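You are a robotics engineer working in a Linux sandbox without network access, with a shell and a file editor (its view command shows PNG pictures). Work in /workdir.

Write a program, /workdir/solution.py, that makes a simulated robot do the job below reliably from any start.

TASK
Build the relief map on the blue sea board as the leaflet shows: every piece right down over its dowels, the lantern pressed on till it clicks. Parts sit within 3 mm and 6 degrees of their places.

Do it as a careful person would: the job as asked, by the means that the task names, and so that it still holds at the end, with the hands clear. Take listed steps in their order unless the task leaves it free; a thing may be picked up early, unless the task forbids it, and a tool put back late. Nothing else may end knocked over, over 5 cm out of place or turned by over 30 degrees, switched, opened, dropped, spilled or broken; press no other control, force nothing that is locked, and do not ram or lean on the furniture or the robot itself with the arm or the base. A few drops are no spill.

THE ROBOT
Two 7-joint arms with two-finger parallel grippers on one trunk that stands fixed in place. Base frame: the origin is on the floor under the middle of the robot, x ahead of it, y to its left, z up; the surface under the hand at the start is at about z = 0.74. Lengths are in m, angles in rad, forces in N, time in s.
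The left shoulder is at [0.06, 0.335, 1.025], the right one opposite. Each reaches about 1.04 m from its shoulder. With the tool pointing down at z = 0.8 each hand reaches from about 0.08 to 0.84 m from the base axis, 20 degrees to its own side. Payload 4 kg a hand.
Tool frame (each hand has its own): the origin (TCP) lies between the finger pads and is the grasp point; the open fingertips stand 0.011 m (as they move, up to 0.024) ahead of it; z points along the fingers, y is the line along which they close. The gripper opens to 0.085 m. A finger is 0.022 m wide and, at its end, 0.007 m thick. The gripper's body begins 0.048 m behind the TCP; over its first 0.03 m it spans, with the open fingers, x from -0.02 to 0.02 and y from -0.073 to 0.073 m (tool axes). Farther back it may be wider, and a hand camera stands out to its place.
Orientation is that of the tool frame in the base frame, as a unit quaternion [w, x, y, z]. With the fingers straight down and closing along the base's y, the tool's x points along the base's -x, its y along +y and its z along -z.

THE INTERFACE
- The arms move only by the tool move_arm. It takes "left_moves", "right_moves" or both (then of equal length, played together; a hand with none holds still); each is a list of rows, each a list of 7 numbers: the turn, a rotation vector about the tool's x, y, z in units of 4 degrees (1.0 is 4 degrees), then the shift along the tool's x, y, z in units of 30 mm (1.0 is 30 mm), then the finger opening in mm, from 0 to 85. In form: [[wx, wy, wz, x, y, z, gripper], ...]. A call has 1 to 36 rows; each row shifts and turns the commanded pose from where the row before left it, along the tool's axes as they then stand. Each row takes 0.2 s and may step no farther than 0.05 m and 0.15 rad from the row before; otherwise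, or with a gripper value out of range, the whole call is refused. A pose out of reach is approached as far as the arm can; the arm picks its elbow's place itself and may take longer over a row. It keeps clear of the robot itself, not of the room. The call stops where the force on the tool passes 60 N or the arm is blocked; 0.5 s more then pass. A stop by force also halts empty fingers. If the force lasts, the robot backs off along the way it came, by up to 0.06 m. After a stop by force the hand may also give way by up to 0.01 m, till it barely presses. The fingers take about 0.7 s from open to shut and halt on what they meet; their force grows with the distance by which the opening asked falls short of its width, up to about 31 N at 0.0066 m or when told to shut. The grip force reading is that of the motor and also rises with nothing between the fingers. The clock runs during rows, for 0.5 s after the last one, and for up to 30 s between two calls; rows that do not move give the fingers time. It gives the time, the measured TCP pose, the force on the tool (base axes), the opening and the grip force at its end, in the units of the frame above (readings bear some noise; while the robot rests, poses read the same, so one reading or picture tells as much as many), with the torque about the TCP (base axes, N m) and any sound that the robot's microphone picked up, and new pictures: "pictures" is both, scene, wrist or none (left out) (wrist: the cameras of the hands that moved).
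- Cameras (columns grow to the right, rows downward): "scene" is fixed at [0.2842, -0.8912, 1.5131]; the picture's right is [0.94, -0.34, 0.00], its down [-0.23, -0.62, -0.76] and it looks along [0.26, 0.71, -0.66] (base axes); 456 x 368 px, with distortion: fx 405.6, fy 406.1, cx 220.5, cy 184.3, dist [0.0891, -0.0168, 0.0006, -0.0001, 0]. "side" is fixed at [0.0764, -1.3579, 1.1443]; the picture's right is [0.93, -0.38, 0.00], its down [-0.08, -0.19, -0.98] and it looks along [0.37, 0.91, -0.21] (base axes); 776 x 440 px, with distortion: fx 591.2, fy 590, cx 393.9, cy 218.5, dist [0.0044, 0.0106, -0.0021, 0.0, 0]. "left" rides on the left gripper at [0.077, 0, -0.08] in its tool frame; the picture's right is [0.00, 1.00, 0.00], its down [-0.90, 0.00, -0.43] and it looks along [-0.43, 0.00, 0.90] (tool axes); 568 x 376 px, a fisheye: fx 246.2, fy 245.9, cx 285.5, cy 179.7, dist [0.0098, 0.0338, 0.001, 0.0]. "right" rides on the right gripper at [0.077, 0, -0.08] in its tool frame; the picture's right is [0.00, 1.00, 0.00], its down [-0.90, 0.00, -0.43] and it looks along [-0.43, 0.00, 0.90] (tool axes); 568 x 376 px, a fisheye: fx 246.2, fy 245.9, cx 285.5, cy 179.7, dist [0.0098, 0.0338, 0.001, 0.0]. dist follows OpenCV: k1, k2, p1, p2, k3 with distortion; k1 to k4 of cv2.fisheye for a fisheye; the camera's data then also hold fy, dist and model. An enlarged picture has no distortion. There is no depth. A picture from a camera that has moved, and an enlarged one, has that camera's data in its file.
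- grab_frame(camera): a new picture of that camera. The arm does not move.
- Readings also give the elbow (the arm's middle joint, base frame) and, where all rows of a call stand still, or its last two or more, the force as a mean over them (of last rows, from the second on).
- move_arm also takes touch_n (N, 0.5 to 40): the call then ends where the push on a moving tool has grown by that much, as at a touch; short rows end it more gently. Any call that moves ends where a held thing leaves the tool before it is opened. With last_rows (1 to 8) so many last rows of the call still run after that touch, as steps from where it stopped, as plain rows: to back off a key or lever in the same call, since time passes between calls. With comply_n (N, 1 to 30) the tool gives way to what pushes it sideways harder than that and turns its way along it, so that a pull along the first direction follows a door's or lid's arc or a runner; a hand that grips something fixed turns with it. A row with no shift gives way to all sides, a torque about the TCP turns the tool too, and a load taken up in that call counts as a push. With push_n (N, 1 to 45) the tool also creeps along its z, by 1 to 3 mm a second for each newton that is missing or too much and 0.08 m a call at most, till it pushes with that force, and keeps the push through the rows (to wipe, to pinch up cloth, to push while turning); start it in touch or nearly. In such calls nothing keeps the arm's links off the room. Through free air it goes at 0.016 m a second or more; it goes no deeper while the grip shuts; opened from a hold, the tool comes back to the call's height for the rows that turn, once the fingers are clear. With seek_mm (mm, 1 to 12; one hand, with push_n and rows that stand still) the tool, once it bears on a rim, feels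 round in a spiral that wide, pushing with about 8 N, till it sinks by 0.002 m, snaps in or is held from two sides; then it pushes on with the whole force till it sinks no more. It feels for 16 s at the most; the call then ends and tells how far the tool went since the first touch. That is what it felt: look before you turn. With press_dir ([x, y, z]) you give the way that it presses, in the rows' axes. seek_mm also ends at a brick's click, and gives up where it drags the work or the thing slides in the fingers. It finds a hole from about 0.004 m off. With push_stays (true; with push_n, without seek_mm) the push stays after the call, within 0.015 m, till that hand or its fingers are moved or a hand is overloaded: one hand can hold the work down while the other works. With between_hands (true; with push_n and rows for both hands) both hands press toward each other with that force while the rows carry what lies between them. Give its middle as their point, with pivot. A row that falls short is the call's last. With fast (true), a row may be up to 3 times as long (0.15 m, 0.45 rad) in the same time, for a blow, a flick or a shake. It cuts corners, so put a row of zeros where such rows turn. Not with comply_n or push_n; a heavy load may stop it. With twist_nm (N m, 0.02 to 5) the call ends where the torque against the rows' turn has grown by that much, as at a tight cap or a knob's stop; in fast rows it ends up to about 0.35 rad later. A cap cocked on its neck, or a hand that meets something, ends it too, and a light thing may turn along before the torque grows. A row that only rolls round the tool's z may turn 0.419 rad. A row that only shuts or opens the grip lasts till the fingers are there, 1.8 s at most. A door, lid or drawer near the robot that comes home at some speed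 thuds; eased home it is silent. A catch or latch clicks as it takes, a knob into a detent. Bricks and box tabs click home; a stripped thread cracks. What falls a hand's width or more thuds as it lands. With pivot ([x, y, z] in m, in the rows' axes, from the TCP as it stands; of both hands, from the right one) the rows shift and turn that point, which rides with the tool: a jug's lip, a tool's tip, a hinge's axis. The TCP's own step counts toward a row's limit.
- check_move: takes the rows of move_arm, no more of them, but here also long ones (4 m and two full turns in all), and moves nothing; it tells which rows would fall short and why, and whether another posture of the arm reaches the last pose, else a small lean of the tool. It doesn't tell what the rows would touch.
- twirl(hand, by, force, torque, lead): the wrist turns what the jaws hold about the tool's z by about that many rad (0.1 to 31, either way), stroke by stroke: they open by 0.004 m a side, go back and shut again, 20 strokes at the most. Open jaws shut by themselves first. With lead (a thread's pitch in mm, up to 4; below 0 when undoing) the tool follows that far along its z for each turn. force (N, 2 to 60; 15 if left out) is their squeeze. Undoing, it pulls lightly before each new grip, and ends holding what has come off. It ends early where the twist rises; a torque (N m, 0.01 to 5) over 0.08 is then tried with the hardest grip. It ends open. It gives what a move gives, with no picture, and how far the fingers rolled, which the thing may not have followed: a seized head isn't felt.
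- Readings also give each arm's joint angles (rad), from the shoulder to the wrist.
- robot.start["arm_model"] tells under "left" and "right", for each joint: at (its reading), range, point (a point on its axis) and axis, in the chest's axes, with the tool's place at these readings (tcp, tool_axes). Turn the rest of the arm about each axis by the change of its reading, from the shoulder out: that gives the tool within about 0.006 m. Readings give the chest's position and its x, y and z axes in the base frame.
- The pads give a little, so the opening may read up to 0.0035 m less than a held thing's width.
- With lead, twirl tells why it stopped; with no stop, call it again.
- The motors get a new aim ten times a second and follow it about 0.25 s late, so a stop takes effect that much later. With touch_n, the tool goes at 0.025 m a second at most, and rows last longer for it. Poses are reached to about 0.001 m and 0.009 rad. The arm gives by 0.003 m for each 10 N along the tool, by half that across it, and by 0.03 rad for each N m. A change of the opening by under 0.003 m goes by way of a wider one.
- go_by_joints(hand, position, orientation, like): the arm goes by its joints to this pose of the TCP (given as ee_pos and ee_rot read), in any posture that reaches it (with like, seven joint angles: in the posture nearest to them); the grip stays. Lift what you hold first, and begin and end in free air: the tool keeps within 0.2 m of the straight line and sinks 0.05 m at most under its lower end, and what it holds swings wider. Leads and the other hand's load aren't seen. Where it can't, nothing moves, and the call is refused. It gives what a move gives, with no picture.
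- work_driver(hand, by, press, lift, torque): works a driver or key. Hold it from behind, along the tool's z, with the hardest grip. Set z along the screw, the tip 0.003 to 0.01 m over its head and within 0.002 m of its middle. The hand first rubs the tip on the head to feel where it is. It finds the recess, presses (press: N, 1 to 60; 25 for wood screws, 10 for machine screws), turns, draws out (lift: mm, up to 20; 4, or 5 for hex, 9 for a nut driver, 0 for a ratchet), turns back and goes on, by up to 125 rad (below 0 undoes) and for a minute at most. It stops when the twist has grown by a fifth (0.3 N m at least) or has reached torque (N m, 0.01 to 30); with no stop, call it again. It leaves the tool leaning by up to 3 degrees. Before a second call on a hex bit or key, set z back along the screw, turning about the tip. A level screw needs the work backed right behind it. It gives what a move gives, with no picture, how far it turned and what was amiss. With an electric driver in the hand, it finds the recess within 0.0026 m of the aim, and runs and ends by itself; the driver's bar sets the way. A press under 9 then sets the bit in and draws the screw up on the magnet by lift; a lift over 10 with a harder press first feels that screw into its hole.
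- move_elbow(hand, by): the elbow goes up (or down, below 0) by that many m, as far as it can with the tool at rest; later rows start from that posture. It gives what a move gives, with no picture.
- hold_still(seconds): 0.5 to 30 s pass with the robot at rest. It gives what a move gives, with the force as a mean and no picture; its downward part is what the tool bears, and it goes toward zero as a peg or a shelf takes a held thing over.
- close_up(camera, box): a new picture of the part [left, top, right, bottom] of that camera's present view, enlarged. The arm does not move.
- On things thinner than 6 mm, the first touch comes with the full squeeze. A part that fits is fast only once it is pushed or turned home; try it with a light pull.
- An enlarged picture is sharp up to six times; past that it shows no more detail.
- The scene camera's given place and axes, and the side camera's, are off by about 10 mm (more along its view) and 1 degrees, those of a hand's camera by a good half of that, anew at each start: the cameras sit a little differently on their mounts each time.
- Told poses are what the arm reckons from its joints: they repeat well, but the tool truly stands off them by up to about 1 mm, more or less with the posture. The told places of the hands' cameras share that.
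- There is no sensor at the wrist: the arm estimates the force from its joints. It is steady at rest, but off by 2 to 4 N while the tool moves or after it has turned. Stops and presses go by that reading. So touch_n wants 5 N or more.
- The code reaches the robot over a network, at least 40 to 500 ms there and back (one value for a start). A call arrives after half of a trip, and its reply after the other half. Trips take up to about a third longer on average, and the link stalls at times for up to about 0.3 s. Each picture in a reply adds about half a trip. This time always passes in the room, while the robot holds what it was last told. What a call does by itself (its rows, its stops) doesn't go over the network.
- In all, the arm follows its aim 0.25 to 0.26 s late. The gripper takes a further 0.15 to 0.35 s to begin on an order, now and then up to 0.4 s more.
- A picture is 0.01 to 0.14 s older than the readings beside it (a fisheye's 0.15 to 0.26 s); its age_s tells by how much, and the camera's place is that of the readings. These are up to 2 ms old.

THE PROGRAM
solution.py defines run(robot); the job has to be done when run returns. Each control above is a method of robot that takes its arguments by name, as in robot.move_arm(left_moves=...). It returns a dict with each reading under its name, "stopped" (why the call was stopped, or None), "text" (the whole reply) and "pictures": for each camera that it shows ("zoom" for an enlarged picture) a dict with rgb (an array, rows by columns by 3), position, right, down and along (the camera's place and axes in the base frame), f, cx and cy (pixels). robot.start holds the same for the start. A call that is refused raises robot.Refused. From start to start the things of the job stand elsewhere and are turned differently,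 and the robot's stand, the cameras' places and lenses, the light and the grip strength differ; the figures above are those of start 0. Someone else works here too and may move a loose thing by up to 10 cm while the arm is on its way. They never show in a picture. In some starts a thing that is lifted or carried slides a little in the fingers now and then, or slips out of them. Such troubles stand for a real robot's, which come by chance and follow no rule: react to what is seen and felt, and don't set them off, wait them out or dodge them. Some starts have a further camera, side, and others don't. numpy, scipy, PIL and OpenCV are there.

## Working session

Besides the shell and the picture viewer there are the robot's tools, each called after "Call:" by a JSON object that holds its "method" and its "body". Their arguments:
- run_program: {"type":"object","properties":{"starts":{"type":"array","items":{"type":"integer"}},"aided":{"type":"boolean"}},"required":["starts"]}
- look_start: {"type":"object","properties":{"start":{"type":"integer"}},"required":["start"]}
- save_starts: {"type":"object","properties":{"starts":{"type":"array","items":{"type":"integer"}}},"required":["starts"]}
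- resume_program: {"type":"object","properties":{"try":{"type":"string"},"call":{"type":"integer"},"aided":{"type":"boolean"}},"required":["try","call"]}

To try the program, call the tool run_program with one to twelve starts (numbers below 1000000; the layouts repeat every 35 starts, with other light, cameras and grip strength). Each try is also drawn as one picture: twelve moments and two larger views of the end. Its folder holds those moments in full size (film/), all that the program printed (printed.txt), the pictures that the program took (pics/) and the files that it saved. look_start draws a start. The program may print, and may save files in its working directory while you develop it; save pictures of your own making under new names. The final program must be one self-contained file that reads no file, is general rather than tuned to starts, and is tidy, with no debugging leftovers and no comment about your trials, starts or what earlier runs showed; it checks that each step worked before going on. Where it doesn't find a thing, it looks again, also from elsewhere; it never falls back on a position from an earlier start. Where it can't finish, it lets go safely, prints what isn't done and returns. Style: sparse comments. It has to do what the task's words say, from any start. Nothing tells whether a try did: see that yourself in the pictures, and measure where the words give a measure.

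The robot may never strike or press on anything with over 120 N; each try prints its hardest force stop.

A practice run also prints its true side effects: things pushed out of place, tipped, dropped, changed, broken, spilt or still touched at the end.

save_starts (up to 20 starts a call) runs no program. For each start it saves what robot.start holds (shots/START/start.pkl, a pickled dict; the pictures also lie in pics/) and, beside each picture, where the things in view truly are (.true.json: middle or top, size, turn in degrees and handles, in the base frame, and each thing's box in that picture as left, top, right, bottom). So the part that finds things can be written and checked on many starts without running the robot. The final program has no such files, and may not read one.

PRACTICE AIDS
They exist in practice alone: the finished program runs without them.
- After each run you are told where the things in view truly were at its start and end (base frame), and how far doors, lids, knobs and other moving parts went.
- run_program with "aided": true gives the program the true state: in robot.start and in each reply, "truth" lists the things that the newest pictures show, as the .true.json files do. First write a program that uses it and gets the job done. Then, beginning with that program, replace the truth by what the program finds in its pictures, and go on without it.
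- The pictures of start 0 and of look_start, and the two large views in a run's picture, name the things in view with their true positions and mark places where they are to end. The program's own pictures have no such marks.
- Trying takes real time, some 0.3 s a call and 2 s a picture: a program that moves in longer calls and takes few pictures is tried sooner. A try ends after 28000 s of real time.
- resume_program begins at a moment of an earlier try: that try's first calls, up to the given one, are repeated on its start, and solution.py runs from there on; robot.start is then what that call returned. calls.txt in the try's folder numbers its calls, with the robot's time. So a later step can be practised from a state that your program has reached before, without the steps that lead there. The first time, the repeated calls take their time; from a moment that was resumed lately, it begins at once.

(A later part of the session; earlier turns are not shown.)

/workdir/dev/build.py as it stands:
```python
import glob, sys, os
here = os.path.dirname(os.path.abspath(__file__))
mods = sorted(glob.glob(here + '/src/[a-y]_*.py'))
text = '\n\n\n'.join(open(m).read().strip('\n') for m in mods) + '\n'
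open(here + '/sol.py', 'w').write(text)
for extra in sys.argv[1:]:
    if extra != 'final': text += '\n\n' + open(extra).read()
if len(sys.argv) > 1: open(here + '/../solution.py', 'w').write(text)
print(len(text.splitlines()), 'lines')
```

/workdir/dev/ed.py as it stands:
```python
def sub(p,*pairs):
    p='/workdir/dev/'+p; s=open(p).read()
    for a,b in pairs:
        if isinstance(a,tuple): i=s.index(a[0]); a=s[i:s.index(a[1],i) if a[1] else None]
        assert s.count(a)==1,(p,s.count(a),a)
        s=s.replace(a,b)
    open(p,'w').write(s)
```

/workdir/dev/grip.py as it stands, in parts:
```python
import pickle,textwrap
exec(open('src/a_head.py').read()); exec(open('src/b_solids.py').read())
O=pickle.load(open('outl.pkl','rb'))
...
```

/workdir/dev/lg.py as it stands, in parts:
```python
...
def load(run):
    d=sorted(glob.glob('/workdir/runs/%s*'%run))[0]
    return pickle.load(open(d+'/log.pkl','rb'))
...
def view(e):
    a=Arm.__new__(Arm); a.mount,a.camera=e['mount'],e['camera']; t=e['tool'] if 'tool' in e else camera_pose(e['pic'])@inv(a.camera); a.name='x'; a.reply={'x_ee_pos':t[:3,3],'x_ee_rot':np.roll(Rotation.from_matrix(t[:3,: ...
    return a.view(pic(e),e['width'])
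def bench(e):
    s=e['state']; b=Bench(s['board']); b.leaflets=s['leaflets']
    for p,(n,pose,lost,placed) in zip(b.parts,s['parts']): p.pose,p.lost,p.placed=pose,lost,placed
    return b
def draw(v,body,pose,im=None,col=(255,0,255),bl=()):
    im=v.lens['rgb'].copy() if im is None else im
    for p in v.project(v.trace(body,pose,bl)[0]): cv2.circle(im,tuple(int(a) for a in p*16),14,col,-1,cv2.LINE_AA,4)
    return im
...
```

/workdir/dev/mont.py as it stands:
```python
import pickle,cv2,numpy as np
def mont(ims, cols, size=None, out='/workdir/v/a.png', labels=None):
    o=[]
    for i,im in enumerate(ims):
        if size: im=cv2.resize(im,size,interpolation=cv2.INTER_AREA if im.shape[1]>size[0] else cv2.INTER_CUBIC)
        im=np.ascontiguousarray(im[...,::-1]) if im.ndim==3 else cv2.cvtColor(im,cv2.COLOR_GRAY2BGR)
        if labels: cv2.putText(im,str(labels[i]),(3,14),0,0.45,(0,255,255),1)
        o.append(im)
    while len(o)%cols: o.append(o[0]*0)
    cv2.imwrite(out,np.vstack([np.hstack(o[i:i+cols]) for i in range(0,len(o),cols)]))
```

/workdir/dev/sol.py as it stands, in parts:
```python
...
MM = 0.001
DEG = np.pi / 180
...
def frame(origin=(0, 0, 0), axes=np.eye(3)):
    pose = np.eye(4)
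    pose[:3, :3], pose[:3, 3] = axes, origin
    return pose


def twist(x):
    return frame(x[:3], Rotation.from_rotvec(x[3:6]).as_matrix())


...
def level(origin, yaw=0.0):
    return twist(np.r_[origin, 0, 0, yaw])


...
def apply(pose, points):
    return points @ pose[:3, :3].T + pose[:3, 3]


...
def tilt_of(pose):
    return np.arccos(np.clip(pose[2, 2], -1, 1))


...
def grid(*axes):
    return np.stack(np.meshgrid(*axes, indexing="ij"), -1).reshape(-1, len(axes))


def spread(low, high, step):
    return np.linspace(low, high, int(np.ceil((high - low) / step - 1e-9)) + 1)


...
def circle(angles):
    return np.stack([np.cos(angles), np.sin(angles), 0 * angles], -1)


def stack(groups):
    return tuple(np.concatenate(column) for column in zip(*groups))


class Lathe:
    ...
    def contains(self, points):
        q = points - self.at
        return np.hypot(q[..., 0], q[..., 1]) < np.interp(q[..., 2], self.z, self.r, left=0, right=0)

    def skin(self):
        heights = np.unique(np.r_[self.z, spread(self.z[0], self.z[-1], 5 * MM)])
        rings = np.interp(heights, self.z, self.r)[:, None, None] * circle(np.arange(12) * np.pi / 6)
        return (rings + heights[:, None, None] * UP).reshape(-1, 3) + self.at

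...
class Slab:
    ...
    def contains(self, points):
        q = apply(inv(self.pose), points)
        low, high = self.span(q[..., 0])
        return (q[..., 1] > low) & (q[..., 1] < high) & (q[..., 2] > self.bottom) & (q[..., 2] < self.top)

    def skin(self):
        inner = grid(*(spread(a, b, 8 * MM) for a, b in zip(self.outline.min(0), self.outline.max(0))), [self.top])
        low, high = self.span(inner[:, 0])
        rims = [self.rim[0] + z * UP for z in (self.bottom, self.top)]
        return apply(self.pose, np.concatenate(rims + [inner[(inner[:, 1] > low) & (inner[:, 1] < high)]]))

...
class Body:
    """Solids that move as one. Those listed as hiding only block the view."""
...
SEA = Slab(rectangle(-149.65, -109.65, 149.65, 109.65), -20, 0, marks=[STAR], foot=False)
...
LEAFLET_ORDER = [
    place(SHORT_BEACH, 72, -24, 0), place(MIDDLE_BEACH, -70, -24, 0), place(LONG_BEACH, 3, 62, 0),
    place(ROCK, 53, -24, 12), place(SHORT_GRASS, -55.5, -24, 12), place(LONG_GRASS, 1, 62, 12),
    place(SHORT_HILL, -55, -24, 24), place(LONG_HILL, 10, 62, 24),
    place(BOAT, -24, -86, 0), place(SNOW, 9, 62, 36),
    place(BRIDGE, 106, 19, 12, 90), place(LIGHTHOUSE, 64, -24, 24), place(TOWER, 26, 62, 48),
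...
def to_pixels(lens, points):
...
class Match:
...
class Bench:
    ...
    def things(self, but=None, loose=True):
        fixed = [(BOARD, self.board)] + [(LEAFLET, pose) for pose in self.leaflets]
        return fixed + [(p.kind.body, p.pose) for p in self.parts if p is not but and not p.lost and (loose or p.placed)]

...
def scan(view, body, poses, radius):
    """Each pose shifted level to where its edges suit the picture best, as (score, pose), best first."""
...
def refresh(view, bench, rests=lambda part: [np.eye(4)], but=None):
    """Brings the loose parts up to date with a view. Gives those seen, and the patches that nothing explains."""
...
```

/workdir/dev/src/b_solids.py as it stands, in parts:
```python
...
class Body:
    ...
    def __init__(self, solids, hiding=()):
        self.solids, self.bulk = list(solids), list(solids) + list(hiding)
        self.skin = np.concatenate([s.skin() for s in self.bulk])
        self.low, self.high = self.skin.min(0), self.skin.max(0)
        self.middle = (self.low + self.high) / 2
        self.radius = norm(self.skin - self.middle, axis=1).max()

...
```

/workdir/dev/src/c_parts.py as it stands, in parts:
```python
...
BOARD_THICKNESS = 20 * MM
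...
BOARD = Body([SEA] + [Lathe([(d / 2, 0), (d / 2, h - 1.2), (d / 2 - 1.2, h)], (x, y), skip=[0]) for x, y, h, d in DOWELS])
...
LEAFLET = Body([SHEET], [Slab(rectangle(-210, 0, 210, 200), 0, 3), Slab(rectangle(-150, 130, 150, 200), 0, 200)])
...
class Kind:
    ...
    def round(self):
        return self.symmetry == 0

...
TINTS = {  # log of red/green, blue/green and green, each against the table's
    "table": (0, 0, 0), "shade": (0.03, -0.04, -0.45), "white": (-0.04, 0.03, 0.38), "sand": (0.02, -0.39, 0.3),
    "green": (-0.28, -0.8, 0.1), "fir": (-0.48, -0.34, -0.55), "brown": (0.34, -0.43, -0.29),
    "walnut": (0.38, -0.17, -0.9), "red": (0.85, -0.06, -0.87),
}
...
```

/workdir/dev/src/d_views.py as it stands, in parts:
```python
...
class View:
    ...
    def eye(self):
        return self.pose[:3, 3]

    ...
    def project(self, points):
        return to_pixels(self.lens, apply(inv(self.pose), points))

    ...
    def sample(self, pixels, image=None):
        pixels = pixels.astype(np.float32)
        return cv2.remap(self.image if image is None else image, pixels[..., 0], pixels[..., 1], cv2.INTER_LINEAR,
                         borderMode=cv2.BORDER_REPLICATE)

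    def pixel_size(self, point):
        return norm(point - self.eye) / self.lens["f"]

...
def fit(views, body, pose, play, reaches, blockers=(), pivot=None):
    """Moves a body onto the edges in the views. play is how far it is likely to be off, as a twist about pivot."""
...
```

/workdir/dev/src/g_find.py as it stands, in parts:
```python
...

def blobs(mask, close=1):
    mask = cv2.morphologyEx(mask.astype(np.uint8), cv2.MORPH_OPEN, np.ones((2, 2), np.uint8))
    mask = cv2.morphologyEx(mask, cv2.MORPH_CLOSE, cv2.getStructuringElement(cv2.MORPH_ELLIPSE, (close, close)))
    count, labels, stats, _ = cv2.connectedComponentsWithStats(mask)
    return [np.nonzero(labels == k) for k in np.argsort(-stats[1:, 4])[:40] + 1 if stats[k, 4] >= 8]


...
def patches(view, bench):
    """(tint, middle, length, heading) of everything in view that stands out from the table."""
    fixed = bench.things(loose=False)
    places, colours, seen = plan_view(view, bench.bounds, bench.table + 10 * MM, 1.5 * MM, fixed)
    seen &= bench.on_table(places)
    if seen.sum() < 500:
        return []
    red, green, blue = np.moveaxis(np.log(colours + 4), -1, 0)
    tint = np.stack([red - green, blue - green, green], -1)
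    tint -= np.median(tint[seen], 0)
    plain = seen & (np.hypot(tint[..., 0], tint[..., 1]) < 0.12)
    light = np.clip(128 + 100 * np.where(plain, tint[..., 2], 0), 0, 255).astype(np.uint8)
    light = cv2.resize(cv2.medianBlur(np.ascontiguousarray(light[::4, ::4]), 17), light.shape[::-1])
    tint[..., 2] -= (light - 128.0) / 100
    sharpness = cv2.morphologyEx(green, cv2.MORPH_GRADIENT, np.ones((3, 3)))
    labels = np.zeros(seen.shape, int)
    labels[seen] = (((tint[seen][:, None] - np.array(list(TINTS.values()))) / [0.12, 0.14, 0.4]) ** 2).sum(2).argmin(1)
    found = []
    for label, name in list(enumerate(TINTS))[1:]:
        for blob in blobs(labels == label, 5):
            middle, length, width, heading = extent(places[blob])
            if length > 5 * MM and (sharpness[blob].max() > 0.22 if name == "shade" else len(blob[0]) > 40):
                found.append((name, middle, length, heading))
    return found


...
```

View /workdir/v/a.png

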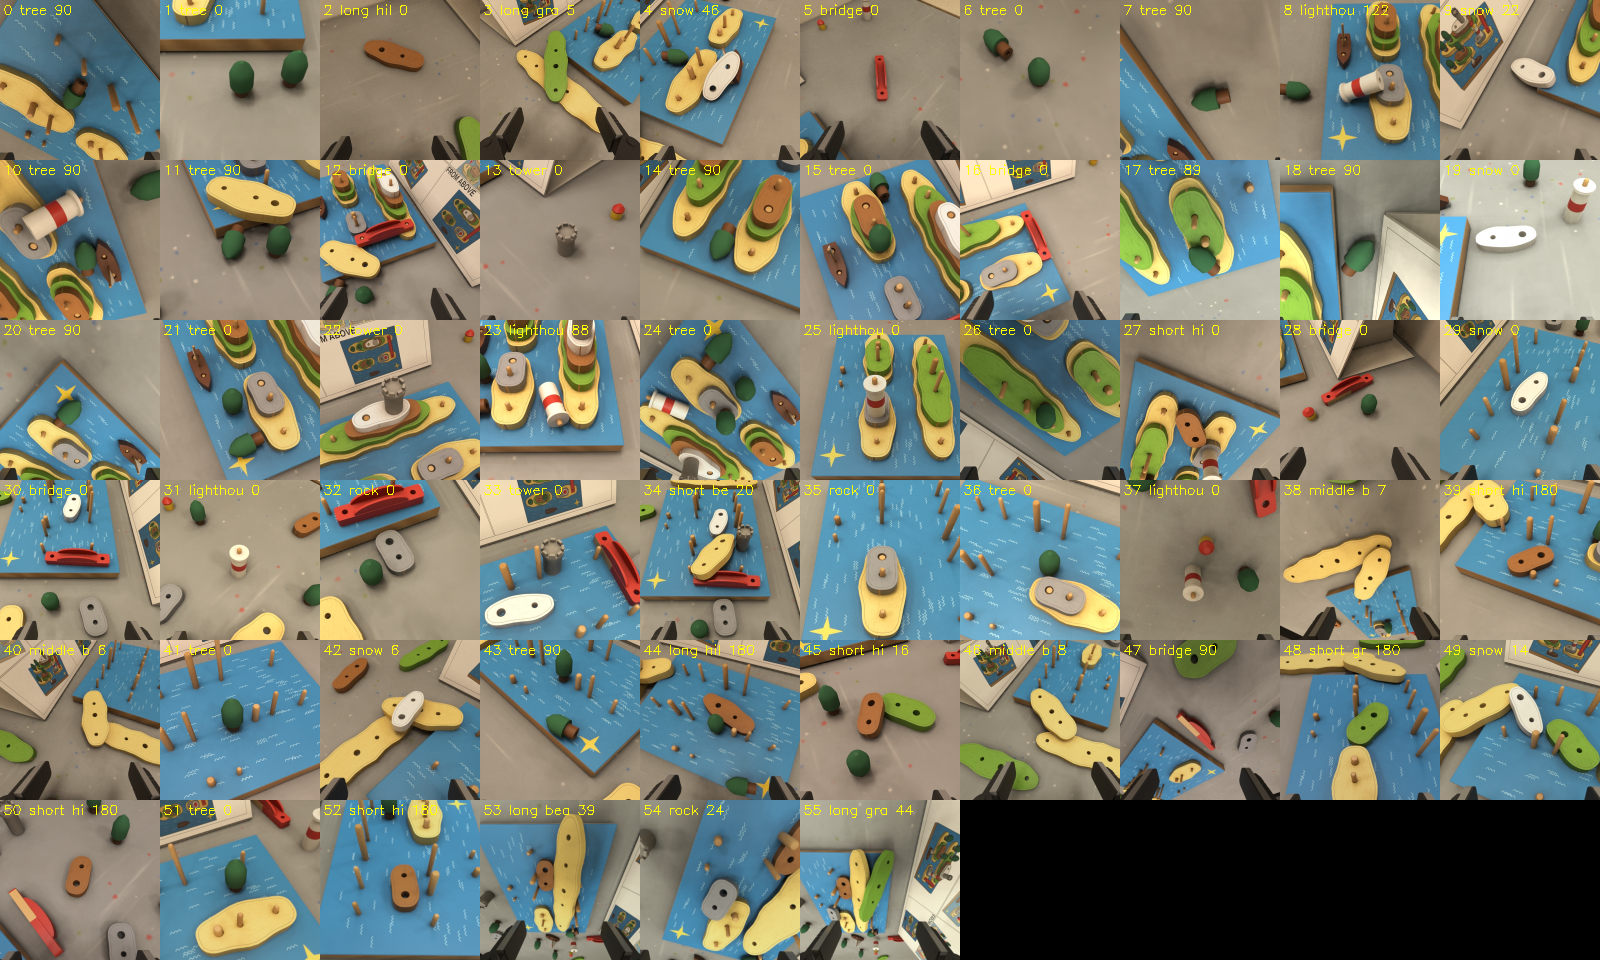

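```bash
cd /workdir/dev; cat > h0.py <<'E'
from lg import *
D=pickle.load(open('drops.pkl','rb'))
def logtint(c):
    r,g,b=np.moveaxis(np.log(c+4),-1,0); return np.stack([r-g,b-g,g],-1)
def silhouette(view, body, pose):
    m=np.zeros(view.image.shape[:2],np.uint8)
    for s in body.bulk:
        q=apply(inv(view.pose)@pose,s.skin()); q=q[q[:,2]>0.02]
        if len(q)>2: cv2.fillConvexPoly(m,cv2.convexHull(to_pixels(view.lens,q).astype(np.int32)),1)
    return m>0
out=[]
for r in D[::2]:
    e=r['views'][0]; v=view(e); b=bench(e); T=logtint(v.image)
    sea=silhouette(v,Body([SEA]),b.board); allm=np.any([silhouette(v,*t) for t in b.things()],0)
    if sea.sum()>3000 and (~allm).sum()>5000:
        out.append(np.r_[np.median(T[sea&(T[...,1]-T[...,0]>.3)],0)-np.median(T[~allm&(T[...,2]>3.8)],0),np.median(T[~allm&(T[...,2]>3.8)],0)])
print(np.array(out)); print(v.size)
E
python h0.py
```

```text
[[-0.54  0.32 -0.04  0.11 -0.18  4.96]
 [-0.55  0.32 -0.08  0.11 -0.17  5.02]
 [-0.62  0.35 -0.01  0.1  -0.16  4.98]
 [-0.46  0.31 -0.13  0.09 -0.15  5.04]
 [-0.51  0.32 -0.2   0.1  -0.15  5.04]
 [-0.47  0.32 -0.11  0.1  -0.13  4.98]
 [-0.5   0.33 -0.11  0.09 -0.17  5.  ]
 [-0.47  0.3  -0.02  0.1  -0.15  5.03]
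 [-0.46  0.29 -0.1   0.01 -0.08  5.31]
 [-0.49  0.3  -0.18  0.06 -0.12  5.09]
 [-0.48  0.31 -0.02  0.11 -0.15  4.93]
 [-0.49  0.31 -0.16  0.06 -0.12  5.11]
 [-0.51  0.32 -0.04  0.05 -0.11  4.88]
 [-0.48  0.32  0.01  0.1  -0.16  4.93]
 [-0.49  0.32  0.04  0.09 -0.17  5.04]
 [-0.5   0.32  0.05  0.09 -0.17  4.95]
 [-0.51  0.32  0.01  0.09 -0.17  5.03]
 [-0.52  0.32 -0.05  0.1  -0.17  5.04]
 [-0.57  0.33 -0.13  0.1  -0.17  5.08]
 [-0.56  0.33  0.03  0.1  -0.16  4.91]
 [-0.59  0.33 -0.08  0.1  -0.16  5.  ]
 [-0.51  0.32  0.01  0.1  -0.16  4.85]
 [-0.55  0.33  0.    0.06 -0.15  5.01]
 [-0.51  0.31 -0.1   0.08 -0.1   4.91]
 [-0.62  0.34 -0.02  0.08 -0.1   4.84]
 [-0.51  0.31 -0.04  0.09 -0.16  4.94]
 [-0.51  0.31 -0.01  0.02 -0.11  4.89]]
[568 568]
```

```bash
cd /workdir/dev; python - <<'E'
from ed import sub
sub('src/c_parts.py',('"walnut": (0.38, -0.17, -0.9), "red": (0.85, -0.06, -0.87),','"walnut": (0.38, -0.17, -0.9), "red": (0.85, -0.06, -0.87), "blue": (-0.51, 0.32, -0.05),'))
sub('src/g_find.py',
('''    red, green, blue = np.moveaxis(np.log(colours + 4), -1, 0)
    tint = np.stack([red - green, blue - green, green], -1)
    tint -= np.median(tint[seen], 0)
''','''    tint = tint_of(colours)
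    sharpness = cv2.morphologyEx(tint[..., 2].copy(), cv2.MORPH_GRADIENT, np.ones((3, 3)))
    tint -= np.median(tint[seen], 0)
'''),
('''    sharpness = cv2.morphologyEx(green, cv2.MORPH_GRADIENT, np.ones((3, 3)))
    labels = np.zeros(seen.shape, int)
    labels[seen] = (((tint[seen][:, None] - np.array(list(TINTS.values()))) / [0.12, 0.14, 0.4]) ** 2).sum(2).argmin(1)
    found = []
    for label, name in list(enumerate(TINTS))[1:]:
        for blob in blobs(labels == label, 5):''','''    names, found = name_tints(tint), []
    for name in list(TINTS)[1:-1]:
        for blob in blobs(seen & (names == name), 5):'''),
('def blobs(mask','''def tint_of(colours):
    red, green, blue = np.moveaxis(np.log(colours + 4), -1, 0)
    return np.stack([red - green, blue - green, green], -1)


def name_tints(tint):
    distances = [(((tint - np.float32(known)) / np.float32([0.12, 0.14, 0.4])) ** 2).sum(-1) for known in TINTS.values()]
    return np.array(list(TINTS))[np.argmin(distances, 0)]


def blobs(mask'''))
sub('src/d_views.py',
('    def pixel_size(self, point):','''    def cover(self, points, margin=0.0):
        """The pixels within the points' convex outline, grown or shrunk by a margin in metres."""
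        mask, local = np.zeros(self.size[::-1], np.uint8), apply(inv(self.pose), points)
        local = local[local[:, 2] > 0.02]
        if len(local) > 2:
            hull = cv2.convexHull(to_pixels(self.lens, local).astype(np.int32))
            cv2.fillConvexPoly(mask, hull, 1)
            width = 2 * abs(margin) * self.lens["f"] / np.median(local[:, 2])
            cv2.polylines(mask, [hull], True, int(margin >= 0), int(np.clip(width, 1, 99)))
        return mask > 0

    def pixel_size(self, point):'''))
E
cat > src/g_hunt.py <<'E'
# ---------------------------------------------------------------- finding a fallen part

ANYHOW = [4 * MM, 4 * MM, 4 * MM, 0.15, 0.15, 0.15]
WOOD = ("sand", "brown", "walnut")


def stains(view, bench, part):
    """The pixels that have the part's colour though nothing known there has it, and those that the part may cover."""
    def cover(pose, points, margin):
        return view.cover(apply(pose, points), margin * MM)

    tints, top = set(part.kind.tints), SEA.rim[0]
    table = view.cover(grid(*(spread(a, b, 0.03) for a, b in bench.bounds.T), [bench.table]))
    sea, board = cover(bench.board, top, -1.5), cover(bench.board, SEA.skin(), 1.5)
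    hand = np.any([cover(view.tool, grid(*box.T), 1) for box in view.boxes], 0)
    taken = ~table & ~board | hand | np.any([cover(pose, LEAFLET.skin, 5) for pose in bench.leaflets], 0)
    tint = tint_of(cv2.GaussianBlur(view.image, (0, 0), 1))
    tint -= np.median((tint - sea[..., None] * TINTS["blue"])[(sea | ~board) & ~taken], 0)
    names = name_tints(tint)
    if tints & set(WOOD):
        taken |= board & ~sea | cover(bench.board, SEA.prints[0][0], 1)
        taken |= np.any([cover(bench.board, dowel.skin(), 1.5) for dowel in BOARD.solids[1:]], 0)
    bare = (names == "blue") | ~board & np.isin(names, ["table", "shade"]) & ("shade" not in tints) & ("white" not in tints)
    for other in bench.parts:
        if other is not part and not other.lost:
            there = cover(other.pose, other.kind.body.skin, 2)
            if tints & set(other.kind.tints):
                taken |= there
            elif other.kind.flat:
                bare |= there & np.isin(names, other.kind.tints)
    own = np.isin(names, list(tints)) | sea & (names == "table") & ("shade" in tints)
    return own & ~taken, ~bare | hand


def suspects(view, bench, part):
    """Places where the part may lie, likeliest first."""
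    found = []
    for rows, columns in blobs(stains(view, bench, part)[0], 9):
        sight = view.pose[:3, :3] @ [(columns.mean() - view.lens["cx"]) / view.lens["f"], (rows.mean() - view.lens["cy"]) / view.lens["f"], 1]
        point = view.eye + sight * (bench.table + 0.025 - view.eye[2]) / sight[2]
        area = len(rows) * view.pixel_size(point) ** 2 / np.prod(np.sort(part.kind.body.high - part.kind.body.low)[1:])
        if 0.08 < area < 2.5:
            found.append((abs(np.log(area / 0.7)) + 10 * norm((point - part.middle)[:2]), point))
    return [point for _, point in sorted(found, key=lambda entry: entry[0])]


def tumble(views, bench, part, point, chains=32):
    """Poses near the point in which the part fills its stains in all the views, best first."""
    body, clues, rng = part.kind.body, [], np.random.default_rng(0)
    skin = (body.skin - body.middle)[rng.permutation(len(body.skin))[:120]]
    ways = circle(np.arange(12) * np.pi / 6)[:, :2].T
    for view in views:
        own, possible = stains(view, bench, part)
        size, middle = view.pixel_size(point), view.project(point)
        found = [np.c_[columns, rows] for rows, columns in blobs(own, 1 + 2 * int(2 * MM / size))]
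        found = [b for b in found if norm(b.mean(0) - middle) * size < body.radius + 0.01]
        found = [b for b in found if len(b) > 0.2 * len(found[0])]
        if found:
            outside = np.minimum(cv2.distanceTransform((~possible).astype(np.uint8), cv2.DIST_L2, 3) * size, 8 * MM)
            clues.append((view, size, outside, np.percentile(np.concatenate(found) @ ways, 99.5, axis=0)))
    if len(clues) < 2:
        return []

    def misfit(middles, turns):
        points = middles[:, None] + skin @ turns.as_matrix().transpose(0, 2, 1)
        local = apply(inv(bench.board), points)
        ground = np.where((abs(local[..., :2]) < SEA.high[:2]).all(-1), 0, -BOARD_THICKNESS)
        cost = 3 * np.maximum(ground - local[..., 2], 0).mean(1)
        for view, size, outside, reach in clues:
            pixels = view.project(points)
            cost += 3 * view.sample(pixels, outside).mean(1) + size * np.maximum(reach - (pixels @ ways).max(1), 0).mean(1)
        return cost

    middles, turns, brood = np.tile(point, (chains, 1)), Rotation.random(chains, rng), 24
    for scale in np.geomspace(1, 0.04, 36):
        steps = rng.normal(size=(chains, brood, 6)) * scale * rng.random((chains, brood, 1)) * (np.arange(brood) > 0)[:, None]
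        steps = steps.reshape(-1, 6) * np.r_[[0.015] * 3, np.minimum(0.025 / np.roll(np.maximum(body.high - body.low, np.roll(body.high - body.low, 1)), 1), 1) * 1.5]
        middles = middles.repeat(brood, 0) + steps[:, :3]
        turns = turns[np.arange(chains).repeat(brood)] * Rotation.from_rotvec(steps[:, 3:])
        costs = misfit(middles, turns).reshape(chains, brood)
        best = costs.argmin(1) + brood * np.arange(chains)
        middles, turns = middles[best], turns[best]
    return [frame(middles[k], turns[int(k)].as_matrix()) @ frame(-body.middle) for k in np.argsort(costs.min(1))]


def sight_fallen(views, bench, part, point):
    """The best match of the part near the point, however it lies."""
    body, others, matches = part.kind.body, bench.things(part), []

    def settle(pose, reaches):
        return fit(views, body, pose, ANYHOW, np.array(reaches) * MM, others, frame(apply(pose, body.middle)))

    def merit(match):
        return match.share * match.count / (match.count + 30)

    for pose in tumble(views, bench, part, point)[:16]:
        matches.append(settle(pose, (5, 3, 1.5)))
    if not matches:
        return None
    best = max(matches, key=merit).pose
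    flips = [frame(body.middle) @ twist(np.r_[0, 0, 0, np.pi * axis]) @ frame(-body.middle) for axis in np.eye(3)]
    return max((settle(best @ flip, (4, 2, 1, 0.6)) for flip in [np.eye(4)] + flips), key=merit)
E
python build.py; cat > h1.py <<'E'
from lg import *
from multiprocessing import Pool
cv2.setNumThreads(1)
D=pickle.load(open('drops.pkl','rb'))
def one(i):
    r=D[i]; V=[view(e) for e in r['views']]; b=bench(r['views'][0]); part=b.parts[r['i']]; t=time.time()
    for q in D[:i]:
        if q['run']==r['run'] and RES.get(id(q)) is not None: b.parts[q['i']].pose=RES[id(q)]; b.parts[q['i']].lost=False
    part.pose=level([*r['at'][:2],b.table]); T=np.array(r['truth']['centre'])
    S=suspects(V[0],b,part); k=[j for j,s in enumerate(S) if norm((s-T)[:2])<.015+.4*part.kind.body.radius]
    point=S[k[0]] if k else np.r_[T[:2],b.table+.025]
    m=sight_fallen(V[1:1+NV],b,part,point)
    if m and m.share>.6: RES[id(r)]=m.pose
    err=m and norm(apply(m.pose,part.kind.body.middle)-T)/MM
    s='%d %s sus %s/%d '%(i,part.kind.name,k[:1],len(S))+('none' if not m else 'share %.2f n %d err %.1f tilt %.0f/%s'%(m.share,m.count,err,tilt_of(m.pose)/DEG,r['truth']['tilt']))+' %.0fs'%(time.time()-t)
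    bad=not m or err>3.5 or abs(tilt_of(m.pose)/DEG-r['truth']['tilt'])>5 or k[:1]!=[0]
    return s,bad,m and (m.share,m.count)
def group(ids): return [one(i) for i in ids]
RES={}; NV=int(sys.argv[1]) if len(sys.argv)>1 else 3
if __name__=='__main__':
    G=[[i for i,r in enumerate(D) if r['run']==run] for run in dict.fromkeys(r['run'] for r in D)]
    R=sum(Pool(2).map(group,G,1),[])
    for s,bad,_ in R:
        if bad: print(s)
    print('good',sum(not b for _,b,_ in R),'of',len(R),' shares',sorted(round(float(x[0]),2) for _,b,x in R if not b))
E
time OMP_NUM_THREADS=1 OPENBLAS_NUM_THREADS=1 python h1.py 3
```

```text
1567 lines
6 tree sus []/1 none 0s
13 tower sus [0]/4 share 0.41 n 193 err 7.0 tilt 102/0 2s
15 tree sus [0]/1 share 0.26 n 145 err 18.6 tilt 82/0 2s
22 tower sus []/8 share 0.40 n 173 err 13.2 tilt 98/0 2s
32 rock sus []/8 share 0.24 n 355 err 44.6 tilt 169/0 2s
33 tower sus [0]/19 share 0.62 n 120 err 4.2 tilt 12/0 2s
37 lighthouse sus [0]/1 share 0.36 n 285 err 11.4 tilt 174/0 2s
54 rock sus []/5 share 0.91 n 378 err 0.7 tilt 24/24 2s
good 48 of 56  shares [0.46, 0.62, 0.63, 0.63, 0.64, 0.64, 0.69, 0.71, 0.73, 0.74, 0.75, 0.77, 0.77, 0.78, 0.79, 0.79, 0.79, 0.8, 0.81, 0.81, 0.82, 0.82, 0.83, 0.83, 0.85, 0.85, 0.85, 0.86, 0.87, 0.87, 0.88, 0.9, 0.91, 0.93, 0.93, 0.93, 0.94, 0.95, 0.95, 0.95, 0.96, 0.97, 0.97, 0.98, 0.98, 0.99, 0.99, 1.0]
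real	1m2.289s
user	1m50.522s
sys	0m1.448s
```

```bash
cd /workdir/dev; python - <<'E'
from ed import sub
sub('h1.py',("return s,bad,m and (m.share,m.count)","""im=None
    if m:
        v=V[2]; c=v.project(T); rr=int((part.kind.body.radius+.012)/v.pixel_size(T)); own,pos=stains(v,b,part); im=v.lens['rgb'].copy()
        im2=im.copy(); im2[own]=(255,0,255); im2[~pos]//=3
        im=np.vstack([cv2.resize(cv2.getRectSubPix(x,(2*rr,2*rr),tuple(map(float,c))),(170,170),interpolation=cv2.INTER_AREA) for x in (draw(v,part.kind.body,m.pose,bl=b.things(part)),im2)])
    return s,bad,m and (m.share,m.count,im)"""),
("    print('good'","""    sel=[(i,x) for i,(s,b,x) in enumerate(R) if x and (b or x[0]<.72)][:18]
    mont([x[2] for i,x in sel],9,labels=['%d %.2f'%(i,x[0]) for i,x in sel])
    print('good'"""))
E
OMP_NUM_THREADS=1 OPENBLAS_NUM_THREADS=1 python h1.py 3 | tail -1
```

```text
good 48 of 56  shares [0.46, 0.62, 0.63, 0.63, 0.64, 0.64, 0.69, 0.71, 0.73, 0.74, 0.75, 0.77, 0.77, 0.78, 0.79, 0.79, 0.79, 0.8, 0.81, 0.81, 0.82, 0.82, 0.83, 0.83, 0.85, 0.85, 0.85, 0.86, 0.87, 0.87, 0.88, 0.9, 0.91, 0.93, 0.93, 0.93, 0.94, 0.95, 0.95, 0.95, 0.96, 0.97, 0.97, 0.98, 0.98, 0.99, 0.99, 1.0]
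```

View /workdir/v/a.png

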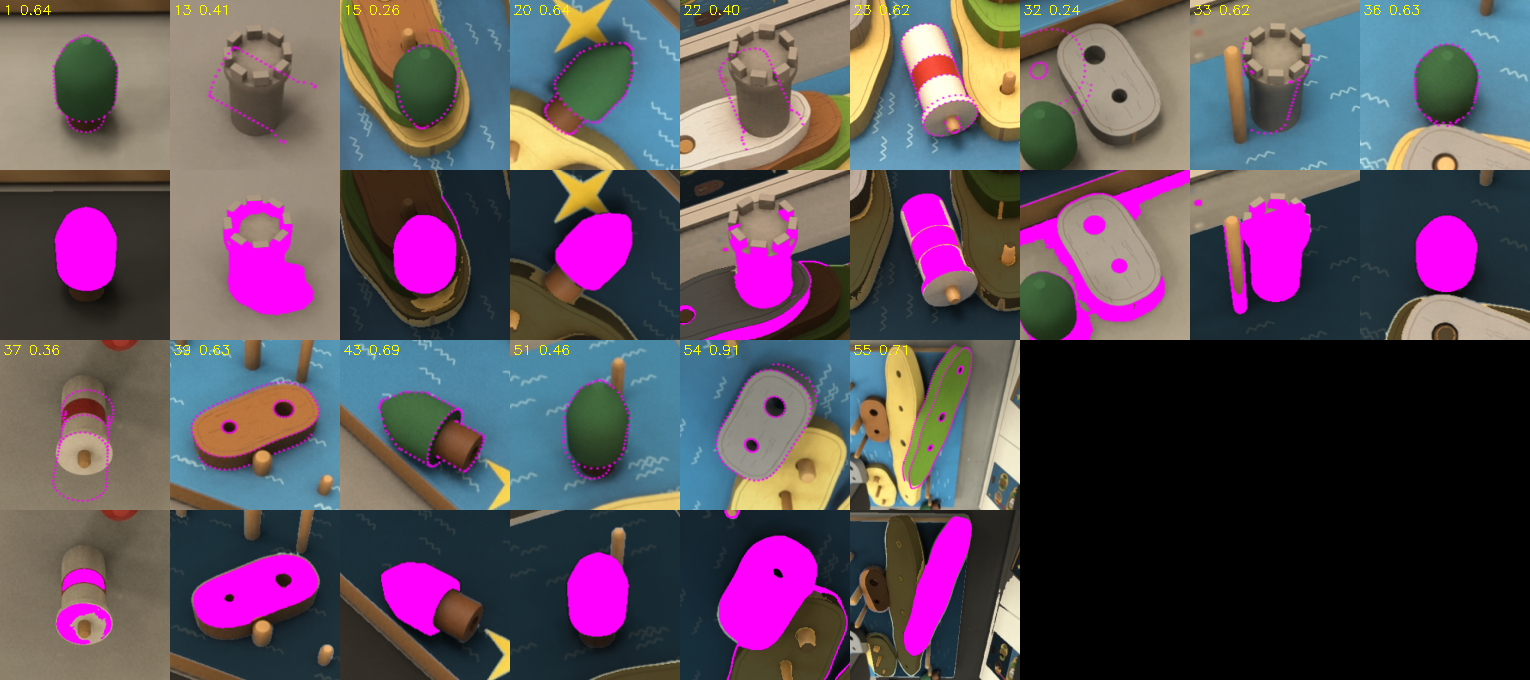

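```bash
cd /workdir/dev; cat > st.py <<'E'
import glob,re,sys,numpy as np,collections
np.set_printoptions(precision=2,suppress=True,linewidth=200)
S=collections.defaultdict(list); H=collections.defaultdict(list); B=[]
for f in sum((glob.glob('../runs/%s*/notes.txt'%r) for r in sys.argv[1:]),[]):
    for l in open(f):
        if '==' in l: k=l.split('== ')[1].strip()
        n=[float(x) for x in re.findall(r'-?\d+\.?\d*',l.split(']',1)[-1])]
        if '  set ' in l: S[k].append([n[0],n[1],np.hypot(n[2],n[3]),abs(n[4]),np.hypot(n[5],n[6]),abs(n[7])]); B.append([n[8],n[9],np.hypot(n[10],n[11])])
        if '  hold ' in l and 'board' in l: H[k].append(n[:2]); B.append([n[8],n[9],np.hypot(n[10],n[11])])
for k,v in S.items():
    v=np.array(v); print('%-13s'%k,len(v),'share',np.percentile(v[:,0],[0,10,50]),'n',v[:,1].min(),'max xy z tilt yaw',v[:,2:].max(0),'hold',np.percentile(np.array(H[k])[:,0],[0,10,50]))
print('board',np.percentile(B,[0,1,10,50,100],axis=0).T)
E
python st.py 012 013
```

```text
short beach   16 share [0.99 0.99 1.  ] n 124.0 max xy z tilt yaw [0.72 1.1  0.64 0.5 ] hold [0.99 1.   1.  ]
middle beach  16 share [0.97 0.99 1.  ] n 142.0 max xy z tilt yaw [0.78 0.7  0.82 0.4 ] hold [0.94 0.98 0.99]
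long beach    16 share [0.94 0.94 0.96] n 141.0 max xy z tilt yaw [0.78 1.1  1.1  0.3 ] hold [0.86 0.93 0.95]
rock          14 share [0.93 0.94 0.97] n 93.0 max xy z tilt yaw [0.81 1.5  0.98 0.7 ] hold [0.7  0.81 0.95]
short grass   13 share [0.88 0.9  0.95] n 97.0 max xy z tilt yaw [1.3  3.2  1.98 0.7 ] hold [0.98 0.98 0.99]
long grass    13 share [0.79 0.8  0.87] n 159.0 max xy z tilt yaw [0.81 1.9  2.5  0.4 ] hold [0.8  0.89 0.93]
short hill    13 share [0.89 0.94 0.98] n 88.0 max xy z tilt yaw [0.94 1.1  1.9  0.6 ] hold [0.93 0.98 1.  ]
long hill     13 share [0.9  0.93 0.97] n 111.0 max xy z tilt yaw [0.71 0.9  1.26 0.6 ] hold [0.93 0.94 0.99]
boat          13 share [0.92 0.92 0.97] n 100.0 max xy z tilt yaw [0.89 2.4  1.1  0.7 ] hold [0.89 0.91 0.96]
snow          13 share [1. 1. 1.] n 97.0 max xy z tilt yaw [0.78 1.4  0.85 0.4 ] hold [0.98 0.98 1.  ]
bridge        12 share [0.86 0.91 0.98] n 86.0 max xy z tilt yaw [0.71 1.9  1.3  0.8 ] hold [0.92 0.94 0.96]
lighthouse    12 share [0.85 0.89 0.92] n 62.0 max xy z tilt yaw [1.66 1.7  1.36 0.  ] hold [0.94 0.95 0.96]
tower         12 share [0.68 0.72 0.82] n 30.0 max xy z tilt yaw [1.71 1.7  3.44 0.  ] hold [0.75 0.78 0.86]
tree          48 share [0.92 0.94 0.99] n 39.0 max xy z tilt yaw [0.73 1.   1.46 0.  ] hold [0.63 0.79 0.95]
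lantern       11 share [0.81 0.81 0.89] n 53.0 max xy z tilt yaw [0.91 1.1  1.53 0.  ] hold [0.79 0.82 0.86]
board [[  0.     0.66   0.88   0.96   1.  ]
 [  0.     4.    16.    47.   315.  ]
 [  0.     0.     0.14   0.42   2.28]]
```

```bash
cd /workdir/dev; python - <<'E'
from ed import sub
sub('src/g_hunt.py',
('''    own = np.isin(names, list(tints)) | sea & (names == "table") & ("shade" in tints)
    return own & ~taken, ~bare | hand
''','''    own = (sea & np.isin(names, ["table", "shade"]) if "shade" in tints else np.isin(names, list(tints))) & ~taken
    grit = np.ones((1 + int(2 * MM * view.lens["f"] / (view.eye[2] - bench.table)),) * 2)
    return cv2.morphologyEx(own.astype(np.uint8), cv2.MORPH_OPEN, grit), ~bare | hand
'''),
(('def suspects','def tumble'),'''def suspects(view, bench, part, riddles):
    """Places where the part may lie, likeliest first."""
    kind, found = part.kind, []
    for rows, columns in blobs(stains(view, bench, part)[0], 9):
        lens = view.lens
        sight = view.pose[:3, :3] @ [(columns.mean() - lens["cx"]) / lens["f"], (rows.mean() - lens["cy"]) / lens["f"], 1]
        point = view.eye + sight * (bench.table + 0.025 - view.eye[2]) / sight[2]
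        area = len(rows) * view.pixel_size(point) ** 2 / np.prod(np.sort(kind.body.size)[1:])
        if 0.08 < area < 2.5:
            found.append((abs(np.log(area / 0.7)), point))
    for tint, middle, length, _ in riddles:
        if tint == "shade" in kind.tints and 0.5 < length / kind.body.radius < 3.2:
            found.append((0.5 + abs(np.log(length / kind.body.radius / 1.9)), middle))
    last = part.middle if part.pose is not None else view.eye
    return [point for _, point in sorted(found, key=lambda entry: entry[0] + 10 * norm((entry[1] - last)[:2]))]


'''),
('''        steps = steps.reshape(-1, 6) * np.r_[[0.015] * 3, np.minimum(0.025 / np.roll(np.maximum(body.high - body.low, np.roll(body.high - body.low, 1)), 1), 1) * 1.5]
''','''        steps = steps.reshape(-1, 6) * strides
'''),
('''    for scale in np.geomspace(1, 0.04, 36):''','''    strides = np.r_[[0.015] * 3, [min(0.04 / np.delete(body.size, axis).max(), 1.5) for axis in range(3)]]
    for scale in np.geomspace(1, 0.04, 36):'''),
(('def sight_fallen',None),'''def at_rest(view, bench, kind, point):
    """Poses near the point, flat on the table or on the board, whose edges suit the view; best first."""
    body, found = kind.body, []
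    inward = (SEA.high - abs(apply(inv(bench.board), point)))[:2].min()
    floors = [bench.table] * int(inward < 0.02) + [bench.board[2, 3]] * int(inward > -0.02)
    for floor, quarter in itertools.product(floors, range(3 if kind.round else 4)):
        rest = twist([0, 0, 0, quarter * np.pi / 2, 0, 0]) @ frame(-body.middle)
        height = floor - apply(rest, body.skin)[:, 2].min()
        middle = point + (point - view.eye) * (height - point[2]) / (point[2] - view.eye[2])
        turns = [0] if kind.round and quarter != 1 else spread(0, 2 * np.pi, min(0.005 / body.radius, 0.2))[:-1]
        found += scan(view, body, [level(middle, turn) @ rest for turn in turns], 0.012 + 0.4 * body.radius)[:3]
    return [pose for _, pose in sorted(found, key=lambda entry: -entry[0])]


def sight_fallen(views, bench, part, point):
    """The best match of the part near the point, however it lies."""
    body, others = part.kind.body, bench.things(part)

    def settle(pose):
        pose = fit(views, body, pose, ANYHOW, np.array([5, 3, 1.5, 1]) * MM, others, frame(apply(pose, body.middle))).pose
        alone = [fit([view], body, pose, [MM] * 3 + [0.005] * 3, np.array([1.2, 0.6]) * MM, others) for view in views]
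        count = sum(match.count for match in alone)
        return Match(pose, sum(match.share * match.count for match in alone) / max(count, 1), count)

    def merit(match):
        return match.share * match.count / (match.count + 30)

    poses = tumble(views, bench, part, point)[:14]
    poses += [frame(apply(pose, body.middle) - body.middle) for pose in poses[:3] if part.kind.round]
    poses += at_rest(views[0], bench, part.kind, point)[:6]
    best = max(map(settle, poses), key=merit, default=Match(np.eye(4), 0.0, 0))
    flips = [frame(body.middle) @ twist(np.r_[0, 0, 0, np.pi * axis]) @ frame(-body.middle) for axis in np.eye(3)]
    return max([best] + [settle(best.pose @ flip) for flip in flips], key=merit)
'''))
sub('src/b_solids.py',('self.middle = (self.low + self.high) / 2','self.middle, self.size = (self.low + self.high) / 2, self.high - self.low'))
sub('h1.py',("S=suspects(V[0],b,part);","S=suspects(V[0],b,part,refresh(V[0],b,but=part)[1]);"),("x[0]<.72","x[0]<.8"))
E
python build.py; export OMP_NUM_THREADS=1 OPENBLAS_NUM_THREADS=1; time python h1.py 2; python h1.py 3
```

```text
1590 lines
6 tree sus []/1 share 0.99 n 99 err 0.7 tilt 0/0 1s
16 bridge sus [0]/1 share 0.86 n 321 err 11.6 tilt 180/0 4s
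22 tower sus [0]/7 share 0.69 n 49 err 28.3 tilt 15/0 2s
good 53 of 56  shares [0.81, 0.82, 0.84, 0.84, 0.86, 0.87, 0.88, 0.89, 0.9, 0.9, 0.9, 0.91, 0.91, 0.93, 0.94, 0.94, 0.94, 0.94, 0.96, 0.96, 0.96, 0.97, 0.97, 0.97, 0.98, 0.98, 0.98, 0.98, 0.98, 0.98, 0.98, 0.98, 0.98, 0.99, 0.99, 0.99, 0.99, 0.99, 0.99, 0.99, 0.99, 0.99, 1.0, 1.0, 1.0, 1.0, 1.0, 1.0, 1.0, 1.0, 1.0, 1.0, 1.0]
6 tree sus []/1 share 0.96 n 145 err 0.5 tilt 0/0 1s
15 tree sus [0]/1 share 1.00 n 23 err 44.5 tilt 87/0 3s
22 tower sus [0]/7 share 0.63 n 59 err 29.6 tilt 18/0 3s
good 53 of 56  shares [0.5, 0.78, 0.79, 0.82, 0.82, 0.85, 0.85, 0.85, 0.86, 0.87, 0.87, 0.87, 0.89, 0.9, 0.91, 0.92, 0.93, 0.94, 0.95, 0.95, 0.95, 0.96, 0.96, 0.96, 0.96, 0.96, 0.97, 0.97, 0.97, 0.97, 0.97, 0.98, 0.98, 0.98, 0.98, 0.98, 0.99, 0.99, 0.99, 0.99, 0.99, 0.99, 0.99, 0.99, 0.99, 0.99, 0.99, 0.99, 1.0, 1.0, 1.0, 1.0, 1.0]
real	1m54.404s
user	3m24.750s
sys	0m1.565s
```

```bash
cd /workdir/dev; python - <<'E'
from ed import sub
sub('src/g_hunt.py',
('''def sight_fallen(views, bench, part, point):
    """The best match of the part near the point, however it lies."""
    body, others = part.kind.body, bench.things(part)
''','''def sight_fallen(views, bench, part, point, hunches=()):
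    """The best match of the part near the point, however it lies."""
    body, others = part.kind.body if part.kind.round else Body(part.kind.body.bulk), bench.things(part)
    core = body.skin - 2 * MM * np.sign(body.skin - body.middle)
'''),
('''        return match.share * match.count / (match.count + 30)
''','''        points = apply(match.pose, core)
        buried = [solid.contains(apply(inv(pose), points)) for solid, pose in [(SEA, bench.board)] + others[1:]]
        return match.share * match.count / (match.count + 30) - np.any(buried + [points[:, 2] < bench.table], 0).mean()
'''),
("at_rest(views[0], bench, part.kind, point)[:6]","at_rest(views[0], bench, part.kind, point)[:6] + list(hunches)"))
sub('h1.py',("b,part,point)","b,part,point,[b.board@LEAFLET_ORDER[r['i']][1]])"),("x[0]<.8","x[0]<.85"))
E
python build.py; export OMP_NUM_THREADS=1 OPENBLAS_NUM_THREADS=1; time python h1.py 2
```

```text
1593 lines
6 tree sus []/1 share 0.00 n 0 err 428.9 tilt 0/0 1s
good 55 of 56  shares [0.68, 0.73, 0.75, 0.76, 0.77, 0.81, 0.82, 0.83, 0.84, 0.84, 0.86, 0.87, 0.87, 0.88, 0.89, 0.9, 0.9, 0.9, 0.91, 0.91, 0.93, 0.94, 0.94, 0.94, 0.95, 0.96, 0.96, 0.96, 0.97, 0.97, 0.98, 0.98, 0.98, 0.98, 0.98, 0.98, 0.98, 0.99, 0.99, 0.99, 0.99, 0.99, 0.99, 0.99, 0.99, 0.99, 1.0, 1.0, 1.0, 1.0, 1.0, 1.0, 1.0, 1.0, 1.0]
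real	2m1.250s
user	3m36.603s
sys	0m1.352s
```

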